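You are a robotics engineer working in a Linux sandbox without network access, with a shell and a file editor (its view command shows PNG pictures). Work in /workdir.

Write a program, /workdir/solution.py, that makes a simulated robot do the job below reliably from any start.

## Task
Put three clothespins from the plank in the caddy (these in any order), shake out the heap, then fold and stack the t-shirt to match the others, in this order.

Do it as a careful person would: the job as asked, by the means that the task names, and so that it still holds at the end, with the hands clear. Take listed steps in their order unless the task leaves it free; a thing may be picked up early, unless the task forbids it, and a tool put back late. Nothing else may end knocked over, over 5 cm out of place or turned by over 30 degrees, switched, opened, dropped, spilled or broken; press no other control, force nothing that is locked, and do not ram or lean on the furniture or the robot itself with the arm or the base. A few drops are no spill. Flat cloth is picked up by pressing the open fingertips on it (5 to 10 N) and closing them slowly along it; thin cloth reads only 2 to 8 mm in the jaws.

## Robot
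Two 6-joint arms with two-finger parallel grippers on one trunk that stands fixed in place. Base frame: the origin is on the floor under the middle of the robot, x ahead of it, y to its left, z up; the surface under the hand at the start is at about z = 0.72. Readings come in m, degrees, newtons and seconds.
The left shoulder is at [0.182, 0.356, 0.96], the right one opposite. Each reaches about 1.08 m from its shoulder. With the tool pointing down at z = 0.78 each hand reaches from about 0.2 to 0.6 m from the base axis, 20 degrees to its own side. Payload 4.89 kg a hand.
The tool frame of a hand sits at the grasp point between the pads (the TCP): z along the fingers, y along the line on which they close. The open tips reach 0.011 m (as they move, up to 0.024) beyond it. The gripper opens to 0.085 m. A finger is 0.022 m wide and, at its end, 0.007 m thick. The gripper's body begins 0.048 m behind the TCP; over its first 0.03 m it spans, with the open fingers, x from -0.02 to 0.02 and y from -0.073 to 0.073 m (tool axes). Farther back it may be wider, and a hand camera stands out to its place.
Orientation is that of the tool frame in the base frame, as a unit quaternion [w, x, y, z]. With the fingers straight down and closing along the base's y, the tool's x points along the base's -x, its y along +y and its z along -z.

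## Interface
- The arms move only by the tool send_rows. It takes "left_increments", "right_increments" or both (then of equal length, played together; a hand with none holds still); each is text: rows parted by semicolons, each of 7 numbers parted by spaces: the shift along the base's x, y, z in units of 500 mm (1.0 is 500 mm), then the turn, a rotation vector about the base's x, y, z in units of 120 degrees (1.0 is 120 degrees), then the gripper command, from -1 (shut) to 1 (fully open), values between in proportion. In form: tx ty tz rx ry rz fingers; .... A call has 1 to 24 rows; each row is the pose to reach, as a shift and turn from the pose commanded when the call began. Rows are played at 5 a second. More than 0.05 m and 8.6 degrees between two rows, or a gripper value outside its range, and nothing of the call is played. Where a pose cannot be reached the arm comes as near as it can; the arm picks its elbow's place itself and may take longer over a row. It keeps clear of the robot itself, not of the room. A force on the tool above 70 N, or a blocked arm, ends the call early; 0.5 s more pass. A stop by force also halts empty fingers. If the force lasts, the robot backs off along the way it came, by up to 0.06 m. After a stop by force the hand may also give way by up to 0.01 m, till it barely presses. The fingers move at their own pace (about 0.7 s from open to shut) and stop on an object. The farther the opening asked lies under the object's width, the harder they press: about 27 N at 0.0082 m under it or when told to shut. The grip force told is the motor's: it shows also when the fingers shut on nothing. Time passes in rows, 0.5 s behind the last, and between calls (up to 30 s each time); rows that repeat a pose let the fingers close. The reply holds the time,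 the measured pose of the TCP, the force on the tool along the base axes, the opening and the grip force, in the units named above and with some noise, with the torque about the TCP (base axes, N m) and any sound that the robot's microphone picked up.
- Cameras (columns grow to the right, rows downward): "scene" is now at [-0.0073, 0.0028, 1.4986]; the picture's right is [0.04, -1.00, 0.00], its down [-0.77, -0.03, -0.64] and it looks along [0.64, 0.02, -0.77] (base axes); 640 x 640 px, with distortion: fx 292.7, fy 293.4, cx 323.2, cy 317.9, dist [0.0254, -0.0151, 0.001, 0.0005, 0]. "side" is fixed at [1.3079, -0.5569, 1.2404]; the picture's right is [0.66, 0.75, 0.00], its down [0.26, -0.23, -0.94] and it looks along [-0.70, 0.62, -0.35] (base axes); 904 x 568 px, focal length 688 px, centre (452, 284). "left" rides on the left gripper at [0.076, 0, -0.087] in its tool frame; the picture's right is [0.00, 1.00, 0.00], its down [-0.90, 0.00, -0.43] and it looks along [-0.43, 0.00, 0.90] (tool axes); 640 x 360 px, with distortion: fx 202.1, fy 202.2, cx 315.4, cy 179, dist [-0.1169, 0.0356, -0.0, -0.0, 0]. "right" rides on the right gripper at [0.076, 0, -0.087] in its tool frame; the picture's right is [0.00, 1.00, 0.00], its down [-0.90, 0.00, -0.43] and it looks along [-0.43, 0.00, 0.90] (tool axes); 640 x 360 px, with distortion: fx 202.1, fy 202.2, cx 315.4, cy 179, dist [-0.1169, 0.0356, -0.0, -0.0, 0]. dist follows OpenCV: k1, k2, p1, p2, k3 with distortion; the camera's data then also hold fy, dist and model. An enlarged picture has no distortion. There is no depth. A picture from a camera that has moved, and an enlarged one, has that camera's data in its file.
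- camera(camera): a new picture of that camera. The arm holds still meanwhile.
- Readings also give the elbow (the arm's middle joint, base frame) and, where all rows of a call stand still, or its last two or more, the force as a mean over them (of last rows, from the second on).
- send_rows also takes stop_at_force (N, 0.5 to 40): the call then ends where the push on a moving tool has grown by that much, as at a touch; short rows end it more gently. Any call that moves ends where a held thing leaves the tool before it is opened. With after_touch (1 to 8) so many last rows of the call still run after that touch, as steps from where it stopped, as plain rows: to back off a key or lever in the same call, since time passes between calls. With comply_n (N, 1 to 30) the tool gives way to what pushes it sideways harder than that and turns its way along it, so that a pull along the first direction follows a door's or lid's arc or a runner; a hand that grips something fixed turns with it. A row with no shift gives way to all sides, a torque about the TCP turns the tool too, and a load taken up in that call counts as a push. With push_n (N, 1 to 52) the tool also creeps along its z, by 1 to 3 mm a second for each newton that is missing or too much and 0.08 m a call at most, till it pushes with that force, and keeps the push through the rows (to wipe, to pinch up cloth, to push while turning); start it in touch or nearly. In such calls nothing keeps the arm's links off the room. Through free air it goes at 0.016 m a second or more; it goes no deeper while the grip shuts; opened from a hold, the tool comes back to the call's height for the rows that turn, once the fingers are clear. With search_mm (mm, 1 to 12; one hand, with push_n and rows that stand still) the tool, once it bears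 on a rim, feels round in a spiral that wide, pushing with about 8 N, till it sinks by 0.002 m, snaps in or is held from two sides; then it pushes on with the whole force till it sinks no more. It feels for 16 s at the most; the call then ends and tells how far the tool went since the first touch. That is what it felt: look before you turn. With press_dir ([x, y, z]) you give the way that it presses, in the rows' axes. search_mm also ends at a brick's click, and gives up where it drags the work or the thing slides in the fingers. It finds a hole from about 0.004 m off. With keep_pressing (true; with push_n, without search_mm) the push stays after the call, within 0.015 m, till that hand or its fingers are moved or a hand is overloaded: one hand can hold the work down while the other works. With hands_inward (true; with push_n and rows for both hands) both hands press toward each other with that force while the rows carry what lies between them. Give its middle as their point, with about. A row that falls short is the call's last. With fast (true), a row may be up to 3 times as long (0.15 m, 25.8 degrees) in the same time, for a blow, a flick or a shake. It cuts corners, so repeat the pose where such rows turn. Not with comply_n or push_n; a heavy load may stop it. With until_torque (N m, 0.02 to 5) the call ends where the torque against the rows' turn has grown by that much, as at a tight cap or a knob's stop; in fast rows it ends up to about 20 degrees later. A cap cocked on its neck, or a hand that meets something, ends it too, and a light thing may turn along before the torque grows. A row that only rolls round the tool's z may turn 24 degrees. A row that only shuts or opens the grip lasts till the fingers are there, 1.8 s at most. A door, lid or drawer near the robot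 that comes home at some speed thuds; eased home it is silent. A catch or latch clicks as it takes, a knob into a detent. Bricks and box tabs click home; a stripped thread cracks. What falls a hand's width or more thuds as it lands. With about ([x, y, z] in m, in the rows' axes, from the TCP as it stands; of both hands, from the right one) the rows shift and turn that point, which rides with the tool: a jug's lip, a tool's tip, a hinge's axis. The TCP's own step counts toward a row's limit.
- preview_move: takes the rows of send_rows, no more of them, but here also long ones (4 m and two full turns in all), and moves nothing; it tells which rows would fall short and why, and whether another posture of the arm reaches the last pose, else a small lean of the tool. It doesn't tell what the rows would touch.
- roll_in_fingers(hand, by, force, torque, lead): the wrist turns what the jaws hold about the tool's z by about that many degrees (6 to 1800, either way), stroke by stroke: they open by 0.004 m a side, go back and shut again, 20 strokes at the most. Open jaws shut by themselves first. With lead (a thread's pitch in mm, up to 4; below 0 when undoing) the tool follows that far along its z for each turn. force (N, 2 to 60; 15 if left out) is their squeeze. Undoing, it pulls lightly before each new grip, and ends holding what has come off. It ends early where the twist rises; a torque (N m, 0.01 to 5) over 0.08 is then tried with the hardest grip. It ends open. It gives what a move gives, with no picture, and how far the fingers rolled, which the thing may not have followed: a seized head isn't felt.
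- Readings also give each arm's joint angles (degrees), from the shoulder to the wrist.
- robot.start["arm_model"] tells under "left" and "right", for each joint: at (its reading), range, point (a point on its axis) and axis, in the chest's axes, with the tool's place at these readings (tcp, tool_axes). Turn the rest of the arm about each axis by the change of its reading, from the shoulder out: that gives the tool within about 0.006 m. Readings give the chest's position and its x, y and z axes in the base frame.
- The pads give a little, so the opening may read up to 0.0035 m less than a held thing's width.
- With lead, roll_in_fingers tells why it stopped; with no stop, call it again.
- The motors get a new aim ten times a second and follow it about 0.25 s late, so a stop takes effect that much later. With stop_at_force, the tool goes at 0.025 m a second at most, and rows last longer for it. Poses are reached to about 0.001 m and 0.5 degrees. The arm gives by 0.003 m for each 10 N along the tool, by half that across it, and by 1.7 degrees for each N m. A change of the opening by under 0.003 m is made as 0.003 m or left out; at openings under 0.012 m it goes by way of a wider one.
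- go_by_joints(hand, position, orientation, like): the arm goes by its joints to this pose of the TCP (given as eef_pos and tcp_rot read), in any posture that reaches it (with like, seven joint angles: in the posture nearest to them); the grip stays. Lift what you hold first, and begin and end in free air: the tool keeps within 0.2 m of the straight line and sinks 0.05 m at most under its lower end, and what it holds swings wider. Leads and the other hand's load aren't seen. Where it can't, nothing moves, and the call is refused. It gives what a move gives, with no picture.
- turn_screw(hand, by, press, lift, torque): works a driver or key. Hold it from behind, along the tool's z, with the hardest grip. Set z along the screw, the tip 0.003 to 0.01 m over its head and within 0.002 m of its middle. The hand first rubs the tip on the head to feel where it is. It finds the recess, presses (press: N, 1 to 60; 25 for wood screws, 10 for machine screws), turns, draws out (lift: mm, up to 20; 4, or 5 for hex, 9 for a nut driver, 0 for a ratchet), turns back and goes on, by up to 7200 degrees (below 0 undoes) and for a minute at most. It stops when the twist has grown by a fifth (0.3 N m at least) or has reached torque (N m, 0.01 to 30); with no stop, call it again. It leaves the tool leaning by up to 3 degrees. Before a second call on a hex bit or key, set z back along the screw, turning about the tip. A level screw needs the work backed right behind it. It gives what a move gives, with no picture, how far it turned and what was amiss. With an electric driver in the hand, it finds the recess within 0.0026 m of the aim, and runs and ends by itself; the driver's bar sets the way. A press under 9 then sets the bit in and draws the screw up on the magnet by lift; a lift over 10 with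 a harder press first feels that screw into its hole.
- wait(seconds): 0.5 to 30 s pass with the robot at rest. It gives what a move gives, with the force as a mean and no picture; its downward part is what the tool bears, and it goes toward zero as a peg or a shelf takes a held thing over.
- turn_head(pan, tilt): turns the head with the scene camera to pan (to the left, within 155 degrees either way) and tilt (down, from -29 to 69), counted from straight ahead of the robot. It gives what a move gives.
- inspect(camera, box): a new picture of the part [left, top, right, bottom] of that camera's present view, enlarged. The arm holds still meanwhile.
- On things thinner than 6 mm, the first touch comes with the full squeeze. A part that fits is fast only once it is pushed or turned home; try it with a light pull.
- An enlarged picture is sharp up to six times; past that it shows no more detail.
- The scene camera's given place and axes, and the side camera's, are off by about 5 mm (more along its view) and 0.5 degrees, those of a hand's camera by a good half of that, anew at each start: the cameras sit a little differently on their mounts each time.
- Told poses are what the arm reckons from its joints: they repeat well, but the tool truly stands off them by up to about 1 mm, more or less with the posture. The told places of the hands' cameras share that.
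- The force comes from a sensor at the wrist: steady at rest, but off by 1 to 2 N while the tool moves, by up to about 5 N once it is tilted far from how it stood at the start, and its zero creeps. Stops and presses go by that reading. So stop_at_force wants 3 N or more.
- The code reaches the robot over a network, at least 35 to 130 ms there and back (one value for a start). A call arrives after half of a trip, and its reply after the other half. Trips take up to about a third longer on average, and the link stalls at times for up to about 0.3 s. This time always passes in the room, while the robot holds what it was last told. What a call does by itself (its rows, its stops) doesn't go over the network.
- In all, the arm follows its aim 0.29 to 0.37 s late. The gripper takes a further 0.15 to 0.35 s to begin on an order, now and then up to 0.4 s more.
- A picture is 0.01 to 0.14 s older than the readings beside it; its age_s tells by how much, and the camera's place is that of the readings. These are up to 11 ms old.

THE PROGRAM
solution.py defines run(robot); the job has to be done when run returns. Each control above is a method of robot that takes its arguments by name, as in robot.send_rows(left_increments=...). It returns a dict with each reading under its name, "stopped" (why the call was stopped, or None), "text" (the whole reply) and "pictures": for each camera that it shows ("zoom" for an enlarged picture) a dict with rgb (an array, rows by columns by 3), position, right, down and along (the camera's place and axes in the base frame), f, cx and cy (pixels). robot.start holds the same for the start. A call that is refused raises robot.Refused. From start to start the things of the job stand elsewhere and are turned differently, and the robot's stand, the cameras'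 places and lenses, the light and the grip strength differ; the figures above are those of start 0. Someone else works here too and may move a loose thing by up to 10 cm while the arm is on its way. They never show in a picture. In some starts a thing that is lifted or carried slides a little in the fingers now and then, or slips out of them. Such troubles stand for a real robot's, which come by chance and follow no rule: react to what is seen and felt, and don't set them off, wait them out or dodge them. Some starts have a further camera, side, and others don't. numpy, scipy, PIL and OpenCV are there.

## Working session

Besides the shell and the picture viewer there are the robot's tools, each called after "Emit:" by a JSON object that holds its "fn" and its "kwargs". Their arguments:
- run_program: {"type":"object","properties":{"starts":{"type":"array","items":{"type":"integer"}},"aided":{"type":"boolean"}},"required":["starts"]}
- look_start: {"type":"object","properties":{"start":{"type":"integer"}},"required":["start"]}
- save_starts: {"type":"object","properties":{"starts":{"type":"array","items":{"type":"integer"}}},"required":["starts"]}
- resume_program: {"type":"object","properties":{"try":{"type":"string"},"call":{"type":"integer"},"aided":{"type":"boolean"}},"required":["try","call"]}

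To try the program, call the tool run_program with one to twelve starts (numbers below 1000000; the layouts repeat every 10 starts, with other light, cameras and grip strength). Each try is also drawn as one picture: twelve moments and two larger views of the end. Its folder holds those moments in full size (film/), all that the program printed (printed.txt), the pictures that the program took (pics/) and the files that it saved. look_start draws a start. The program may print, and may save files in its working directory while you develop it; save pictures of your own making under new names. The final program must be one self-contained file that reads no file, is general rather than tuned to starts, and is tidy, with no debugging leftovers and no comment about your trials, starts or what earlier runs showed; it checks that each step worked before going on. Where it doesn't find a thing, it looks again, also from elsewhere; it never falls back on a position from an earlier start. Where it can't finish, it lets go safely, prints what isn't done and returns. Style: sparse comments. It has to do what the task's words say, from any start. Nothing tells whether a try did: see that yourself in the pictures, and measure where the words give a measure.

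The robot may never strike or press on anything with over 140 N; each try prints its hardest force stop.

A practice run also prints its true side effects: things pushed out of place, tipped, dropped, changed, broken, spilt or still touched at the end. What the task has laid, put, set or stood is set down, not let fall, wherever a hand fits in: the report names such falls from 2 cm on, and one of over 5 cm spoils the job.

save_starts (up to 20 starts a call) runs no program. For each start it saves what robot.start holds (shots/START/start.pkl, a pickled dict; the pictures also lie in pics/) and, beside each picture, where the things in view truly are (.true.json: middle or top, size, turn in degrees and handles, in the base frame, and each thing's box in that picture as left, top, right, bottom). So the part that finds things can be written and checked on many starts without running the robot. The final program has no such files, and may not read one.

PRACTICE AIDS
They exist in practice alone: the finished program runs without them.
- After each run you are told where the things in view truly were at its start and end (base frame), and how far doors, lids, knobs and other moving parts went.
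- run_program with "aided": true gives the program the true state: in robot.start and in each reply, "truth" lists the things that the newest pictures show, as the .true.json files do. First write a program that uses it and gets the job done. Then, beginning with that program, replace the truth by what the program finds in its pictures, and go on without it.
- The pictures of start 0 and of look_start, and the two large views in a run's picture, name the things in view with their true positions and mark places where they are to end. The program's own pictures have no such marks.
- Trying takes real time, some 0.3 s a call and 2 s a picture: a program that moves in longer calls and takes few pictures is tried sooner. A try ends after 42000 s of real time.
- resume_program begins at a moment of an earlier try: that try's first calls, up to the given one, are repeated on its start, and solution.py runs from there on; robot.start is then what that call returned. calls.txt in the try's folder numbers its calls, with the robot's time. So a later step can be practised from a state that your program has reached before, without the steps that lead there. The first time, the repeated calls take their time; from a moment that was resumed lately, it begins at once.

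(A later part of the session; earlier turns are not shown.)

```bash
cd /workdir && cat src/b_see.py src/c_scene.py
```

```text
def project(picture, points):
    offset = points - np.array(picture['position'])
    depth = np.maximum(offset @ np.array(picture['along']), 1e-3)
    x, y = offset @ np.array(picture['right']) / depth, offset @ np.array(picture['down']) / depth
    if picture.get('dist') is not None:
        k1, k2, p1, p2, k3 = picture['dist']
        r2 = np.minimum(x * x + y * y, 6)
        scale = 1 + r2 * (k1 + r2 * (k2 + r2 * k3))
        x, y = x * scale + 2 * p1 * x * y + p2 * (r2 + 2 * x * x), y * scale + p1 * (r2 + 2 * y * y) + 2 * p2 * x * y
    return np.stack([picture['f'] * x + picture['cx'], picture.get('fy', picture['f']) * y + picture['cy']], -1)


def ratio(colours, a, b):
    return np.log((colours[..., a] + 4) / (colours[..., b] + 4))


def disc(size):
    return cv2.getStructuringElement(cv2.MORPH_ELLIPSE, (size | 1, size | 1))


def morph(mask, operation, size):
    return cv2.morphologyEx(mask.astype(np.uint8), operation, disc(int(size))) > 0


def blobs(mask, least):
    """Connected parts of at least so many cells, the largest first."""
    count, labels, stats, _ = cv2.connectedComponentsWithStats(mask.astype(np.uint8))
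    order = sorted(range(1, count), key=lambda i: -stats[i, cv2.CC_STAT_AREA])
    return [labels == i for i in order if stats[i, cv2.CC_STAT_AREA] >= least]


class Box:
    """A rectangle on the table, or an array of them."""

    def __init__(self, centre, yaw, length=0.0, width=0.0):
        self.centre, self.yaw, self.length, self.width = np.array(centre, float), yaw, length, width
        self.along = toward(yaw)
        self.across = left_of(self.along)

    def local(self, points):
        offset = points - self.centre
        return np.stack([dot(offset, self.along), dot(offset, self.across)], -1)

    def at(self, ahead, aside=0.0):
        return self.centre + np.asarray(ahead)[..., None] * self.along + np.asarray(aside)[..., None] * self.across

    def distance(self, points):
        """Below zero inside."""
        beyond = np.abs(self.local(points)) - [self.length / 2, self.width / 2]
        return norm(over(beyond)) + np.minimum(beyond.max(-1), 0)

    def rim(self, count=2):
        """Points round the outline, so many to a side."""
        steps = np.linspace(-1, 1, count)
        return np.array([self.at(a * self.length / 2, b * self.width / 2)
                         for a in steps for b in steps if max(abs(a), abs(b)) == 1])


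class Grid:
    """Cells over a box, for looking at pictures from straight above."""

    def __init__(self, box, cell, margin=0.0):
        self.box, self.cell, self.margin, self.yaw = box, cell, margin, box.yaw
        ahead, aside = (np.arange(-size / 2 - margin, size / 2 + margin, cell) for size in (box.length, box.width))
        self.xy = box.at(ahead[:, None], aside[None, :])

    def warp(self, picture, z):
        """The picture's colours on the cells at this height; black outside it."""
        pixels = np.clip(project(picture, at_height(self.xy, z)), -9, 9999).astype(np.float32)
        return cv2.remap(picture['rgb'], pixels[..., 0], pixels[..., 1], cv2.INTER_LINEAR).astype(np.float32)

    def match(self, layers, yaws, bias=0.0):
        """Best place and yaw for (image, template) layers, and its score."""
        best = (-np.inf, None)
        for yaw in yaws:
            response = bias
            for image, template in layers:
                size = len(template)
                turn = cv2.getRotationMatrix2D((size // 2, size // 2), float(yaw - self.yaw), 1)
                kernel = cv2.warpAffine(template, turn, (size, size))
                response = response + cv2.filter2D(image.astype(np.float32), -1, kernel, borderType=cv2.BORDER_CONSTANT)
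            cell = np.unravel_index(response.argmax(), response.shape)
            if response[cell] > best[0]:
                best = (response[cell], Box(self.xy[cell], float(yaw)))
        return best[1], best[0]


def mirrored(half):
    return np.array(half + [(ahead, -aside) for ahead, aside in half[::-1]])


def rectangle(length, width):
    return mirrored([(-length / 2, width / 2), (length / 2, width / 2)])


def inward(polygon, points):
    """How far points lie inside a polygon; below zero outside."""
    sides, offsets = np.roll(polygon, -1, 0) - polygon, points[..., None, :] - polygon
    share = np.clip(dot(offsets, sides) / dot(sides, sides), 0, 1)
    winding = wrap(np.roll(heading(offsets), 1, -1) - heading(offsets)).sum(-1)
    return norm(offsets - share[..., None] * sides).min(-1) * np.where(np.abs(winding) > 180, 1, -1)


def square_cells(radius, cell):
    steps = np.arange(-int(radius / cell), int(radius / cell) + 1) * cell
    return np.stack(np.meshgrid(steps, steps, indexing='ij'), -1)


def contrast(inside, outside):
    return (inside / inside.sum() - outside / outside.sum()).astype(np.float32)


def edge_template(polygon, cell, band):
    """Weighs a band inside the polygon's edge against one outside it."""
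    depth = inward(polygon, square_cells(norm(polygon).max() + band + cell, cell))
    weight = np.clip(depth / cell, -1, 1) * over(1 - np.abs(depth) / band)
    return contrast(over(weight), over(-weight))


def find_shape(feature, polygon, area, yaws, band=0.03, cell=0.002):
    """Fits a polygon to where feature(grid) is high, with its middle in the area; gives its frame and score."""
    radius, step = norm(polygon).max() + band, yaws[1] - yaws[0]
    for size in (band / 4, cell):
        grid = Grid(area, size, radius)
        found, score = grid.match([(feature(grid), edge_template(polygon, size, band))], yaws, -9.0 * (area.distance(grid.xy) > size))
        area, yaws = Box(found.centre, 0.0, band, band), found.yaw + step * np.linspace(-0.75, 0.75, 13)
    found.length, found.width = np.ptp(polygon, axis=0)
    return found, score


def redness(colours):
    """1 on the shirts' cloth, 0 on wood, a half where nothing is seen."""
    red, lit = ratio(colours, 0, 1), colours[..., 0] > 45
    wood = np.percentile(red[lit], 20) if lit.any() else 0
    return np.where(lit, np.clip((red - wood - 0.19) / 0.2, 0, 1), 0.5)


def blueness(colours):
    return np.clip((ratio(colours, 2, 0) - 0.1) / 0.25, 0, 1)


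def yellowness(colours):
    """High on the plank's wood, low on the table's, a half on anything else."""
    yellow = ratio(colours, 1, 2)
    wood = (redness(colours) < 0.4) & (blueness(colours) == 0)
    table = np.median(yellow[wood]) if wood.any() else 0
    return np.where(wood, np.clip((yellow - table) / 0.15, 0, 1), 0.5)


def tableness(colours):
    """High where it looks as in the grid's middle, or is a shirt; not a number where nothing is seen."""
    seen = morph(colours.sum(-1) > 0, cv2.MORPH_ERODE, 3)
    smooth = cv2.medianBlur(colours, 3)
    looks = np.dstack([np.log(smooth[..., 0] + 10) / 0.6, ratio(smooth, 0, 2) / 0.25])
    rows, columns = seen.shape
    middle = np.s_[rows // 3:2 * rows // 3, columns // 3:2 * columns // 3]
    wood = np.median(looks[middle][seen[middle]], 0) if seen[middle].any() else 0
    shirts = morph(morph(redness(colours) > 0.6, cv2.MORPH_OPEN, rows // 30), cv2.MORPH_DILATE, rows // 40)
    return np.where(seen, np.maximum(over(1 - norm(looks - wood)), 0.6 * shirts), np.nan)


WAISTLINE, FOLD, CREASE, PRINT_LENGTH = 0.183, 0.188, 0.138, 0.205
SHIRT = mirrored([(-0.153, 0.02), (-0.171, 0.073), (-0.113, 0.19), (-0.033, 0.352), (0.103, 0.292), (0.096, 0.24), (0.468, 0.24)])
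HALF = np.minimum(SHIRT, [FOLD, 1])


def ink_of(colours, mask, cell):
    """How much darker than around it the cloth is where it is also less red, as lettering is and shadows are not."""
    cloth = morph(morph(mask, cv2.MORPH_CLOSE, 0.035 / cell), cv2.MORPH_ERODE, 0.015 / cell)
    usual = cv2.medianBlur(colours.astype(np.uint8), int(0.09 / cell) | 1).astype(np.float32)
    dark = 1 - colours[..., 0] / (usual[..., 0] + 1)
    return np.clip(dark / 0.3, 0, 1) * (cloth & (dark > 0.1) & (ratio(colours, 0, 2) < ratio(usual, 0, 2) - 0.08))


def find_print(grid, ink):
    """The frame of the line of lettering on the chest, either way up; None if it does not show."""
    cells = np.abs(square_cells(0.12, grid.cell))
    line = (cells[..., 0] < 0.014) & (cells[..., 1] < PRINT_LENGTH / 2)
    beside = (cells[..., 0] < 0.042) & (cells[..., 1] < PRINT_LENGTH / 2) & ~line
    frame, score = grid.match([(ink, contrast(line, beside))], np.arange(0, 180, 4))
    if score < 0.35:
        return None
    for _ in range(2):
        inside = (Box(frame.centre, frame.yaw, 0.036, PRINT_LENGTH + 0.03).distance(grid.xy) < 0) & (ink > 0)
        ahead, aside = frame.local(grid.xy[inside]).T
        slope, offset = np.polyfit(aside, ahead, 1, w=np.sqrt(ink[inside]))
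        middle = np.percentile(aside, [2, 98]).mean()
        frame = Box(frame.at(offset + slope * middle, middle), frame.yaw - np.degrees(slope))
    return frame


class Cloth:
    """The loose shirt as pictures show it. Its frame lies on the lettering and points to the hem."""

    def __init__(self, grid, pictures, z, free=True):
        self.grid, mask, ink = grid, False, 0
        for picture in pictures:
            colours = cv2.GaussianBlur(grid.warp(picture, z), (0, 0), 0.0024 / grid.cell)
            seen = morph(redness(colours) > 0.5, cv2.MORPH_OPEN, 3) & free
            mask, ink = mask | seen, np.maximum(ink, ink_of(colours, seen, grid.cell))
        parts = blobs(mask, 0.004 / grid.cell ** 2)
        if not parts:
            raise Trouble('the shirt is not in sight')
        self.mask = morph(parts[0], cv2.MORPH_CLOSE, 0.03 / grid.cell)
        self.points, self.chest = grid.xy[self.mask], find_print(grid, ink * self.mask)

    def overlap(self, frame, shape):
        inside, mask = inward(shape, frame.local(self.grid.xy[::3, ::3])) > 0, self.mask[::3, ::3]
        return (inside & mask).sum() / (inside | mask).sum()

    def pose(self):
        """The shirt's frame, which outline it has, and how well that fits."""
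        if self.chest:
            fits = [(Box(self.chest.centre, self.chest.yaw + turn), shape) for turn in (0, 180) for shape in (SHIRT, HALF)]
        else:
            coarse = Grid(self.grid.box, 4 * self.grid.cell, self.grid.margin)
            image = cv2.resize(self.mask.astype(np.float32), coarse.xy.shape[1::-1], interpolation=cv2.INTER_AREA)
            inside = inward(SHIRT, square_cells(0.53, coarse.cell)) > 0
            fits = [(coarse.match([(image - 0.3, inside.astype(np.float32))], np.arange(0, 360, 4))[0], SHIRT)]
        return max(((frame, shape, self.overlap(frame, shape)) for frame, shape in fits), key=lambda fit: fit[2])

    def ends(self, frame, axis, at, band=0.012):
        """Where the cloth begins and ends along one axis of a frame, at a place on the other."""
        local = frame.local(self.points)
        line = local[np.abs(local[:, 1 - axis] - at) < band, axis]
        return np.array([line.min(), line.max()]) if len(line) else np.zeros(2)

    def inset(self, xy, depth=0.018):
        """The nearest point that lies so deep within the cloth."""
        points = self.grid.xy[morph(self.mask, cv2.MORPH_ERODE, 2 * depth / self.grid.cell)]
        return points[norm(points - xy).argmin()] if len(points) else xy

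    def tip(self, scores):
        """The point with the highest score, and the way from it into the cloth."""
        tip = self.points[np.argsort(scores)[-6:]].mean(0)
        return tip, unit(self.points[norm(self.points - tip) < 0.07].mean(0) - tip)


TABLE = rectangle(0.83, 1.29)
PLANK, PLANK_Z = rectangle(0.32, 0.15), TABLE_Z + 0.014
PIN, PIN_HEIGHT = rectangle(0.08, 0.018), 0.016
CADDY, CADDY_Z = rectangle(0.135, 0.135), TABLE_Z + 0.045
PILE = mirrored([(-0.166, 0.04), (-0.178, 0.07), (-0.158, 0.095), (-0.146, 0.139), (0.176, 0.137)])
PILE_Z, STACKED_Z, CHEST = TABLE_Z + 0.053, TABLE_Z + 0.061, -0.011
CLEAR_VIEW = [130, 0, 510, 212]


def seen_in(pictures, feature, z):
    return lambda grid: np.median([feature(grid.warp(picture, z)) for picture in pictures], 0)


def around(xy, size):
    return Box(xy, 0.0, 2 * size, 2 * size)


def find_table(pictures):
    def feature(grid):
        views = np.array([tableness(grid.warp(picture, TABLE_Z)) for picture in pictures])
        return np.nansum(views, 0) / np.maximum(np.isfinite(views).sum(0), 1)

    return find_shape(feature, TABLE, Box((0.68, 0), 0.0, 0.4, 1.2), np.arange(-8, 9, 2.0), 0.08, 0.005)


def find_pile(pictures, area, yaws=np.arange(-180, 180, 6.0), z=PILE_Z - 0.012):
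    """The pile's frame points from the collar to the fold."""
    return find_shape(seen_in(pictures, redness, z), PILE, area, yaws)


def find_plank(pictures, area):
    return find_shape(seen_in(pictures, yellowness, PLANK_Z), PLANK, area, np.arange(-90, 90, 6.0))


def find_caddy(pictures, area):
    return find_shape(seen_in(pictures, blueness, CADDY_Z), CADDY, area, np.arange(0, 90, 8.0), 0.02, 0.0015)


class Scene:
    """Where things are. The inner hand works at the pile's end of the table, the outer one at the heap's."""

    def __init__(self, rig):
        self.rig = rig
        for x, y, z in ((0.42, 0.3, 1.38), (0.5, 0.2, 1.3), (0.4, 0.45, 1.3)):
            rig.move({hand: to((x, y * SIDE[hand]), z, 0, (0, 0), OPEN) for hand in HANDS})
            pictures = [rig.picture(camera) for camera in (*HANDS, 'scene')]
            self.table, score = find_table(pictures)
            found = [find(pictures, self.table) for find in (find_pile, find_plank, find_caddy)]
            if min(score, *(score for _, score in found)) > 0.25:
                break
        else:
            raise Trouble('the table, pile, plank and caddy are not all in sight')
        self.pile, self.plank, self.caddy = (box for box, _ in found)
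        self.inner = 'left' if self.pile.centre[1] > self.table.centre[1] else 'right'
        self.outer, self.side = OTHER[self.inner], -SIDE[self.inner]
        self.near = self.table.centre[0] - self.table.length / 2
        self.end = self.table.centre[1] + self.side * self.table.width / 2
        self.bench = Box(self.table.at(0, -self.side * (self.table.width / 2 + 0.53)), self.table.yaw, 2.0, 1.0)
        self.board = self.pile
        self.clear([self.outer])
        self.see_pile(np.arange(-180, 180, 6.0))
        self.board = Box(self.pile.at(-0.008), self.pile.yaw, 0.37, 0.3)

    def rest(self, hand):
        return to((0.45, 0.55 * SIDE[hand]), 1.25, 0, (0, 0), OPEN)

    def clear(self, hands):
        """Takes these hands up and back to their sides."""
        self.rig.move({hand: to(z=max(self.rig.pose[hand][2], 0.9)) for hand in hands}, {hand: self.rest(hand) for hand in hands})

    def hover(self, hand, xy, height, yaw=None, gap=OPEN):
        """A pose from which the hand's camera has xy in the clear middle of its view."""
        yaw = heading(xy - AXIS[hand]) if yaw is None else yaw
        spot = xy + (0.05 - 0.1 * height) * toward(yaw)
        spans = np.maximum(reach(hand, spot) - np.arange(0, 0.3, 0.01), 0.3)
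        poses = within_reach(hand, to(AXIS[hand] + spans[:, None] * unit(spot - AXIS[hand]), TABLE_Z + height, yaw, (0, 0), gap))
        axes = finger_axis(poses[:, 4:6])
        return poses[norm(poses[:, :2] + height * axes[:, :2] / np.maximum(-axes[:, 2:], 0.1) - spot).argmin()]

    def look(self, hand, xy, height, yaw=None, gap=OPEN, box=None):
        self.rig.move(*self.rig.travel(hand, self.hover(hand, xy, height, yaw, gap)))
        return self.rig.picture(hand, box)

    def locate(self, name, find, height, least, **view):
        """Looks down on a thing; where it is not right below, looks from higher up and then again from close."""
        xy, up = getattr(self, name).centre, 0
        for attempt in range(7):
            picture = self.look(self.inner, xy, height + up, **view)
            box, score = find([picture], around(xy, 0.13 + up))
            if score > least and not up and norm(box.centre - xy) < 0.05:
                setattr(self, name, box)
                return box
            up = 0 if score > 0.6 * least and (up or score > least) else 0.12 + 0.03 * attempt
            xy = xy if up else box.centre
        raise Trouble('the %s is not in sight' % name)

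    def see_pile(self, turns=np.arange(-36, 37, 6.0), z=PILE_Z - 0.012):
        yaw = self.pile.yaw
        return self.locate('pile', lambda pictures, area: find_pile(pictures, area, yaw + turns, z), 0.44, 0.5)

    def see_caddy(self, **view):
        return self.locate('caddy', find_caddy, 0.2, 0.5, **view)

    def clash(self, hand, poses, **heights):
        """Cost of poses for the arm's reach, its wrist's turn and its nearness to things."""
        balls, twist = skeleton(hand, poses)
        balls = balls[..., 9:, :]
        gaps = [norm(balls[..., :2] - MAST) - 0.08 - balls[..., 3]]
        tops = {'table': TABLE_Z, 'plank': PLANK_Z, 'pile': PILE_Z, 'caddy': CADDY_Z, 'bench': 1.02} | heights
        for name, top in tops.items():
            gaps.append(np.hypot(over(getattr(self, name).distance(balls[..., :2])), over(balls[..., 2] - top)) - balls[..., 3])
        return (strain(hand, poses[..., :3], poses[..., 4:6]) + 10 * over(np.abs(twist) - 160) + 0.03 * np.abs(twist)
                + 4000 * over(0.012 - np.min(gaps, (0, -1))) + 3000 * over(0.28 - reach(hand, poses[..., :2])))
```

```bash
cd /workdir && cat src/e_line.py src/z_run.py src/z_dbg.py src/z_pile.py src/x_debug.py dbg.sh mk.sh
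```

```text
# Pairs of points by which the shirt is held, in its own frame.
SHOULDERS = [((-0.1, 0.17), (-0.1, -0.17))]
HEM = [((0.46, 0.23), (0.46, -0.23))]
FLANKS = [((0.46, s * 0.23), (0.08, s * 0.29)) for s in (1, -1)]
WAIST = [((WAISTLINE, 0.22), (WAISTLINE, -0.22))]
CREASES = [((-0.05, s * CREASE), (FOLD - 0.025, s * CREASE)) for s in (1, -1)]
PITCHES = np.array([0.0, 10, 19, 27, 34, -10, -20, -30, -40])

# How far short of their end and how high the hands are while they lay one side under and the chest over it.
DRAPE = [(-0.047, 0.555), (0.193, 0.331), (0.29, 0.293), (0.26, 0.287), (0.0, 0.022)]


def both_ways(pairs):
    return [np.array(pair)[::order] for pair in pairs for order in (1, -1)]


def line_through(left, right):
    """The line from the right hand to the left one."""
    return Box((left + right) / 2, wrap(heading(left - right) - 90) + 90, norm(left - right))


def held_line(frame, pair):
    return line_through(frame.at(*pair[0]), frame.at(*pair[1]))


def body_side(pair):
    """The side of the hands' line on which the shirt's chest lies."""
    return np.sign(line_through(*pair).local(0)[1])


def tips_of(line, back=0.0):
    return {hand: line.at(SIDE[hand] * line.length / 2, back) for hand in HANDS}


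def awkward(line, limit, back=0.0):
    """Cost of having the hands at a line's ends: too far out, too close in, or one in the other arm's way."""
    tips, cost, gaps, crossed = tips_of(line, back), 0, [], True
    for hand, tip in tips.items():
        span = reach(hand, tip)
        ahead, aside = np.moveaxis(Box(tip, heading(tip - AXIS[hand])).local(tips[OTHER[hand]]), -1, 0)
        gaps.append(np.hypot(over(ahead), aside))
        crossed = crossed & (SIDE[hand] * aside > 0)
        cost = cost + over(span - limit) + 8 * over(span - limit - 0.04) + 5 * over(0.36 - span) + 5 * over(0.28 - tip[..., 0])
    gap = np.minimum(*gaps) * np.where(crossed, -1, 1)
    return cost + 0.25 * over(0.18 - gap) + 5 * over(0.125 - gap)


def drape_cost(pile, pair):
    line = held_line(Box(pile.at(CHEST), pile.yaw), pair)
    return awkward(line, 0.965) + awkward(line, 1.02, 0.3 * body_side(pair))


def stop(line, z, back=0.0, pace=CARRY, roll=0.0):
    return np.array([*line.at(0, back), line.yaw, line.length, z, roll, pace])


def in_steps(stops, longest=0.3):
    """Adds stops where the line turns or goes far, so that the hands keep their distance."""
    steps = [stops[0]]
    for a, b in zip(stops, stops[1:]):
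        count = int(max(abs(b[2] - a[2]) / 12, norm((b - a)[[0, 1, 4]]) / longest)) + 1
        steps += [np.append((a + (b - a) * k / count)[:6], b[6]) for k in range(1, count + 1)]
    return np.array(steps)


def lifting(line, first):
    """The stops from a line on the table up to the height of the first stop of a lay."""
    return [stop(line, TABLE_Z), stop(line, TABLE_Z + 0.06, pace=0.03), stop(Box(line.centre, line.yaw, first[3]), first[4] - 0.06)]


def drape(pile, pair):
    """The hanging side drifts toward the collar, so it is set down a little nearer to the fold than the held one."""
    first, last = (held_line(Box(pile.at(CHEST + ahead), pile.yaw), pair) for ahead in (0.004, -0.002))
    first.length = last.length = first.length + 0.004
    side = body_side(pair)
    stops = [stop(first if back else last, PILE_Z - 0.005 + z, side * back, 0.04, 22 * side * (back == 0)) for back, z in DRAPE]
    return [stop(first, PILE_Z + 0.62, side * DRAPE[0][0])] + stops


def poses_at(hand, stops, pitch, flip):
    line, facing = Box(stops[:, :2], stops[:, 2], stops[:, 3]), -90 - 90 * SIDE[hand]
    tilt = pitch * toward(line.yaw + facing) + stops[:, 5:6] * line.across
    return to(tips_of(line)[hand], stops[:, 4], line.yaw + facing + flip, tilt)


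def effort_of(scene, stops, flips=None):
    """How hard these stops and the way out are for the arms, and the lean and turn of each hand with which they are easiest."""
    stops, costs, balls, styles = in_steps([*stops, stops[-1]], 0.17), [], [], []
    for hand in HANDS:
        style = np.stack(combinations(PITCHES, [flips[hand]] if flips else (0, 180 * SIDE[hand])), -1)
        wanted = np.array([poses_at(hand, stops, *each) for each in style])
        wanted[:, -1, :3] += 0.06 * UP - 0.05 * finger_axis(wanted[:, -1, 4:6])
        poses = within_reach(hand, wanted.reshape(-1, 7), 2.5).reshape(wanted.shape)
        forced = norm(poses[..., 4:6] - wanted[..., 4:6])
        cost = scene.clash(hand, poses).max(1) + np.abs(style) @ (0.4, 0.03) + 0.3 * forced.mean(1)
        cost += 12 * (forced * (stops[:, 4] < PLANK_Z + 0.001)).max(1)
        best = np.argsort(cost)[:12]
        costs.append(cost[best])
        styles.append(style[best])
        balls.append(skeleton(hand, poses[best])[0])
    gap = np.array([apart(left, balls[1]).min(1) for left in balls[0]])
    cost = costs[0][:, None] + costs[1] + 1000 * over(0.06 - gap) + 8000 * over(0.025 - gap)
    best = np.unravel_index(cost.argmin(), cost.shape)
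    return cost.min(), {hand: style[index] for hand, style, index in zip(HANDS, styles, best)}


def varied(cost, boxes, count, shift, turn):
    """Indices of the cheapest boxes that lie this far, or are turned this much, from each other."""
    for _ in range(count):
        best = cost.argmin()
        yield best
        cost = np.where(norm(boxes.centre - boxes.centre[best]) / shift + np.abs(boxes.yaw - boxes.yaw[best]) / turn < 1, np.inf, cost)


class Hands:
    """Takes cloth up, and moves both hands as the ends of one line so that the cloth between them stays spread."""

    def __init__(self, rig, scene):
        self.rig, self.scene = rig, scene
        self.style, self.depth = dict.fromkeys(HANDS, (0.0, 0.0)), 0.002

    def line(self):
        return line_through(*(self.rig.pose[hand][:2] for hand in HANDS))

    def flip(self, hand):
        """By how much the hand is turned from facing the other one, in half turns."""
        return 180 * np.round((self.rig.pose[hand][3] - self.line().yaw + 90 + 90 * SIDE[hand]) / 180)

    def legs(self, *stops):
        stops = in_steps([stop(self.line(), min(self.rig.pose[hand][2] for hand in HANDS)), *stops])[1:]
        poses = [poses_at(hand, stops, *self.style[hand]) for hand in HANDS]
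        return [{'left': left, 'right': right, 'pace': pace} for left, right, pace in zip(*poses, stops[:, 6])]

    def level(self, xy):
        if self.scene.pile.distance(xy) < -0.05:
            return STACKED_Z
        return PLANK_Z if self.scene.plank.distance(xy) < 0.028 else TABLE_Z

    def pinch(self, poses, jaw, *before, sweep=0.0):
        """Presses the open fingertips on the cloth and shuts them along it; tells whether every hand has some."""
        def leg(up, shut, **options):
            return {hand: to(pose[:2] + shut * sweep, self.level(pose[:2]) - self.depth + 0.011 * sine(norm(pose[4:6])) + up,
                             pose[3], pose[4:6], (1 - shut) * jaw) for hand, pose in poses.items()} | options

        self.rig.move(*before, leg(0.09, 0), leg(0.045, 0), leg(0.018, 0), leg(0.006, 0), leg(0, 0, rows=2),
                      leg(0, 0.35), leg(0, 0.7), leg(0.001, 1 - 0.01 / jaw), leg(0.001, 1, rows=2))
        held = all(self.rig.holds(hand) for hand in poses)
        self.depth = 0.002 if held else min(self.depth + 0.0012, 0.0045)
        return held

    def pinch_line(self, place, jaw):
        poses = {hand: poses_at(hand, place[None], *self.style[hand])[0] for hand in HANDS}
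        if not self.pinch(poses, jaw, *self.legs(np.append(place[:4], (TABLE_Z + 0.12, 0, TRAVEL)))):
            self.rig.move(*self.withdraw(HANDS, jaw))
            raise Trouble('the fingers get no hold of the cloth')

    def pinch_tip(self, hand, tip, way, jaw, slack):
        """The hand follows the closing, so that the finger on the cloth stands still."""
        rig, xy = self.rig, tip + (jaw / 2 - 0.007) * way
        flip, turn, pitch = combinations((90, -90), np.arange(-slack, slack + 1, 5), PITCHES)
        yaw = natural_yaw(hand, heading(way) + flip + turn, xy)
        poses = to(xy, self.level(xy), yaw, pitch[:, None] * toward(yaw))
        gap = apart(skeleton(hand, poses)[0], skeleton(OTHER[hand], rig.sent[OTHER[hand]])[0])
        cost = self.scene.clash(hand, poses) + 0.7 * np.abs(turn) + np.abs(pitch) + 0.1 * np.abs(yaw - rig.pose[hand][3])
        cost += 4000 * over(0.04 - gap)
        if cost.min() > 300:
            raise Trouble('the cloth is out of reach')
        pose = poses[cost.argmin()]
        closing = toward(pose[3] + 90)
        return self.pinch({hand: pose}, jaw, sweep=closing * np.sign(closing @ way) * (jaw / 2 - 0.003))

    def withdraw(self, hands, gap=0.03):
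        """The legs that open these hands and draw the fingers out of the cloth."""
        back = {hand: self.rig.pose[hand][:3] - 0.05 * finger_axis(self.rig.sent[hand][4:6]) for hand in hands}
        return [{hand: to(gap=gap) for hand in hands}, {hand: to(xyz[:2], xyz[2]) for hand, xyz in back.items()} | {'pace': FINE},
                {hand: to(z=xyz[2] + 0.06) for hand, xyz in back.items()}]

    def shake(self, hands, z, stroke=0.08):
        """The legs of two sharp strokes down from z and back."""
        return [{hand: to(z=z - down) for hand in hands} for down in (stroke, 0, stroke, 0, 0)]

    def tauten(self, line, z, most):
        """Draws the hands apart until the cloth between them is just taut; gives that line."""
        def tension():
            return (self.rig.force('right') - self.rig.force('left'))[:2] @ line.along / 2

        self.style = {hand: (0, self.flip(hand)) for hand in HANDS}
        slack, step, line = tension(), 0.05, Box(line.centre, line.yaw, line.length)
        while line.length < most:
            line.length, step = line.length + step, 0.03
            self.rig.move(*self.legs(stop(line, z), stop(line, z)))
            pull = tension() - slack
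            if pull > 1.2:
                line.length -= min(over(pull - 2.5) / 150, 0.04)
                break
        return line


def attempt(undone, what, step):
    try:
        step()
        return True
    except Trouble as trouble:
        undone.append('%s (%s)' % (what, trouble))
        return False


def do_job(rig, undone):
    scene = Scene(rig)
    pins, pile, caddy_home = Pins(rig, scene), Pile(rig, scene), scene.caddy.centre

    def clear_pins():
        pins.search(0)
        pins.move_caddy(pins.parking_place(pile.work), 0.03)
        pins.gather()

    def return_caddy():
        pins.move_caddy(caddy_home, 0.008)
        if gathered:
            pins.gather(pins.count())

    gathered = attempt(undone, 'the clothespins, and so the shirt', clear_pins)
    if gathered and not attempt(undone, 'folding and stacking the shirt', Shirt(rig, scene, pile).do):
        attempt(undone, 'putting the pile back', pile.push_home)
    attempt(undone, 'putting the caddy back', return_caddy)
    scene.clear(HANDS)


def run(robot):
    undone = []
    attempt(undone, 'the job', lambda: do_job(Rig(robot), undone))
    print('Not done: ' + '; '.join(undone) if undone else 'The pins are in the caddy and the shirt is on its pile.')
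CAP=400
_run=run
def run(robot):
    robot=Timed(robot); st={'tag':'','t0':None,'spent':0}
    trace_fn('find_table','find_plank','find_pins','fit_pin')
    trace(Scene,'see_pile','see_caddy')
    trace(Pins,'search','count','grip_for','draw_clear','pick','place','move_caddy','parking_place')
    trace(Pile,'work_place','drag','push','draw_out','push_home')
    trace(Cloth,'pose'); trace(Hands,'pinch_line','pinch_tip','tauten')
    trace(Shirt,'overview','see','hang_up','open_diagonal','shake_out','spread','fold_across','half_frame','stack','put_down','advance','lies_neatly','take_off','do')
    def hook(cls,n,pre=None,post=None):
        f=getattr(cls,n)
        def g(s,*a,**k):
            if pre: pre(s,*a)
            o=f(s,*a,**k)
            if post: post(s,o,*a)
            return o
        setattr(cls,n,g)
    for n in ('hang_up','open_diagonal','spread','fold_across','stack'): hook(Shirt,n,(lambda n:lambda s,*a:st.update(tag=n))(n))
    def cap(s,first):
        if st['t0'] is None: st['t0']=robot.t
        if robot.t-st['t0']>CAP: raise Cap
    hook(Shirt,'advance',cap)
    for n in ('draw_out','push_home'): hook(Pile,n,lambda s:st.update(t1=robot.t),lambda s,o:st.update(t0=(st['t0'] or 0)+robot.t-st['t1']))
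    hook(Shirt,'stretch_out',post=lambda s,o,*a:snap_hands(s.rig,'stretch'))
    hook(Shirt,'lay',lambda s,*a:st.update(lay=0),lambda s,o,*a:(log('lay',o,show(s.hands.style),s.spot),st.pop('lay')))
    hook(Hands,'withdraw',post=lambda s,o,*a:st.update(out=st['tag']=='stack'))
    _legs,_move=Hands.legs,Rig.move
    def legs(s,*stops):
        L=_legs(s,*stops)
        if 'lay' in st and len(stops)>=5:
            log('stops',*(show(x) for x in stops)); S=in_steps([stop(s.line(),min(s.rig.pose[h][2] for h in HANDS)),*stops])[1:]
            for j in ((0,2,3,4,5) if st['tag']=='stack' else (0,2)):
                i=[i for i in range(len(S)) if np.allclose(S[i],stops[j])][0]; L[i]['snap']='%s%d'%(st['tag'],j)
        return L
    def move(s,*L,**k):
        part=[]
        for leg in L:
            part.append(leg)
            if 'snap' in leg: _move(s,*part,**k); part=[]; snap_hands(s,leg['snap'])
        return _move(s,*part,**k) if part else False
    Hands.legs,Rig.move=legs,move
    def shots(s):
        p=s.scene.pile; P=[[*q,z] for q in Box(p.centre,p.yaw,.5,.45).rim() for z in(.72,.82)]; snap(s.rig,'pile',P)
    hook(Pile,'push_home',shots,lambda s,o:shots(s))
    try: _run(robot)
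    except Cap: print('Not done: out of time')
    except Exception as e: log(traceback.format_exc()); print(repr(e))
    print('time',robot.t,'calls',robot.n)
_run=run
STACKED_Z=PILE_Z-.012
def run(robot):
    robot=Timed(robot)
    trace_fn('find_table','find_plank','find_pins','fit_pin')
    trace(Scene,'see_pile','see_caddy')
    trace(Pins,'search','count','grip_for','draw_clear','pick','place','move_caddy','parking_place')
    trace(Pile,'work_place','drag','push','draw_out','push_home')
    def shots(s):
        p=s.scene.pile; P=[[*q,z] for q in Box(p.centre,p.yaw,.5,.45).rim() for z in(.72,.82)]; snap(s.rig,'pile',P,('side',))
    def do(s):
        s.pile.draw_out(); shots(s); s.pile.loaded=True; s.pile.push_home(); log('neat',s.lies_neatly())
    Shirt.do=do
    try: _run(robot)
    except Exception as e: log(traceback.format_exc()); print(repr(e))
    print('time',robot.t,'calls',robot.n)
import time, pickle, traceback
def log(*a):
    with open('log.txt','a') as f: print(*a,file=f)
np.set_printoptions(precision=3,suppress=True,linewidth=200)
def show(x):
    if isinstance(x,Box): return 'Box(%s %.1f %.3f %.3f)'%(x.centre,x.yaw,x.length,x.width) if np.ndim(x.yaw)==0 else 'Boxes'
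    if isinstance(x,(tuple,list)): return '('+', '.join(show(y) for y in x[:5])+')'
    if isinstance(x,dict): return '{'+', '.join('%s: %s'%(k,show(v)) for k,v in x.items())+'}' if 'rgb' not in x else 'pic'
    if isinstance(x,np.ndarray): return str(x).replace('\n','') if x.size<16 else 'arr%s'%(x.shape,)
    if isinstance(x,float): return '%.3f'%x
    if isinstance(x,Cloth): return 'Cloth(%s area %.3f chest %s)'%(x.points.mean(0),len(x.points)*9e-6,show(x.chest))
    if callable(x) or isinstance(x,(Grid,Scene)): return '_'
    return str(x)
class Timed:
    def __init__(s,r): s.r=r; s.start=r.start; s.Refused=r.Refused; s.t=r.start.get('time_s',0); s.n=0; s.truth=r.start.get('truth',[]); s.k=0; s.pics=0
    def __getattr__(s,k):
        def f(**kw):
            t=time.time(); o=getattr(s.r,k)(**kw); s.n+=1
            T=o.get('time_s',s.t); x=''
            if k in('camera','inspect'):
                s.truth=o.get('truth',[]); x=kw['camera']
            if k=='send_rows':
                n=max(len(v.split(';')) for q,v in kw.items() if q.endswith('increments'))
                x='rows %d '%n+' '.join('%s %s F%s g%.4f/%.0f'%(h[0],np.array(o[h+'_eef_pos']),np.array(o[h+'_force']),o[h+'_finger_gap'],o[h+'_gripper_force']) for h in HANDS if h+'_increments' in kw)
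                if o['stopped']: x+=' STOP '+o['stopped']
                tx=o.get('text','')
                for l in tx.split('\n'):
                    if any(w in l for w in('short','sound','heard','slow','nearest')): x+=' | '+l[:200]
            log('  [%d %s w%.0f t%.1f+%.1f] %s'%(s.n,k[:4],time.time()-t,s.t,T-s.t,x)); s.t=T
            return o
        return f
def truth(r,*names):
    for t in r.truth:
        if any(n in t['name'] for n in names): log('   truth',t['name'],t.get('centre'),t.get('yaw'),t.get('size',''))
def snap(rig,tag,pts,cams=('side','scene')):
    r=rig.robot; r.k+=1
    for cam in cams:
        c=r.start['pictures'].get(cam)
        if c is None: continue
        uv=project(c,np.array(pts,float)); h,w=c['rgb'].shape[:2]
        lo=np.clip(uv.min(0)-5,0,[w-20,h-20]); hi=np.clip(uv.max(0)+5,lo+20,[w,h])
        z=r.inspect(camera=cam,box=[int(lo[0]),int(lo[1]),int(hi[0]),int(hi[1])])['pictures']['zoom']
        cv2.imwrite('d%02d_%s_%s.jpg'%(r.k,tag,cam),z['rgb'][...,::-1])
    log('snap',r.k,tag)
def snap_hands(rig,tag,m=.16,**k):
    P=[rig.pose[h][:3] for h in HANDS]; snap(rig,tag,[[p[0]+a,p[1]+b,z] for p in P for a in(-m,m) for b in(-m,m) for z in (.72,p[2]+.05)],**k)
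class Cap(Exception): pass
def trace(cls,*names,tell=()):
    for n in names:
        def mk(n,f):
            def g(self,*a,**k):
                log('>',n,show(a),show(k) if k else '')
                try: o=f(self,*a,**k)
                except Trouble as e: log('!',n,e); raise
                if o is not None: log('<',n,show(o))
                if tell: truth(self.rig.robot,*tell)
                return o
            return g
        setattr(cls,n,mk(n,getattr(cls,n)))
def trace_fn(*names):
    for n in names:
        def mk(n,f):
            def g(*a,**k):
                o=f(*a,**k); log('=',n,show(o)); return o
            return g
        globals()[n]=mk(n,globals()[n])
def ticket():
    import os
    for i in range(99):
        try: os.mkdir('/tmp/ticket/%d'%i); return i
        except FileExistsError: pass
#!/bin/bash
/workdir/mk.sh a_rig.py b_see.py c_scene.py d_pins.py e_line.py f_pile.py g_shirt.py z_run.py x_debug.py ${1:-z_dbg.py}
#!/bin/bash
cd /workdir/src; cat "$@" > ../solution.py
```

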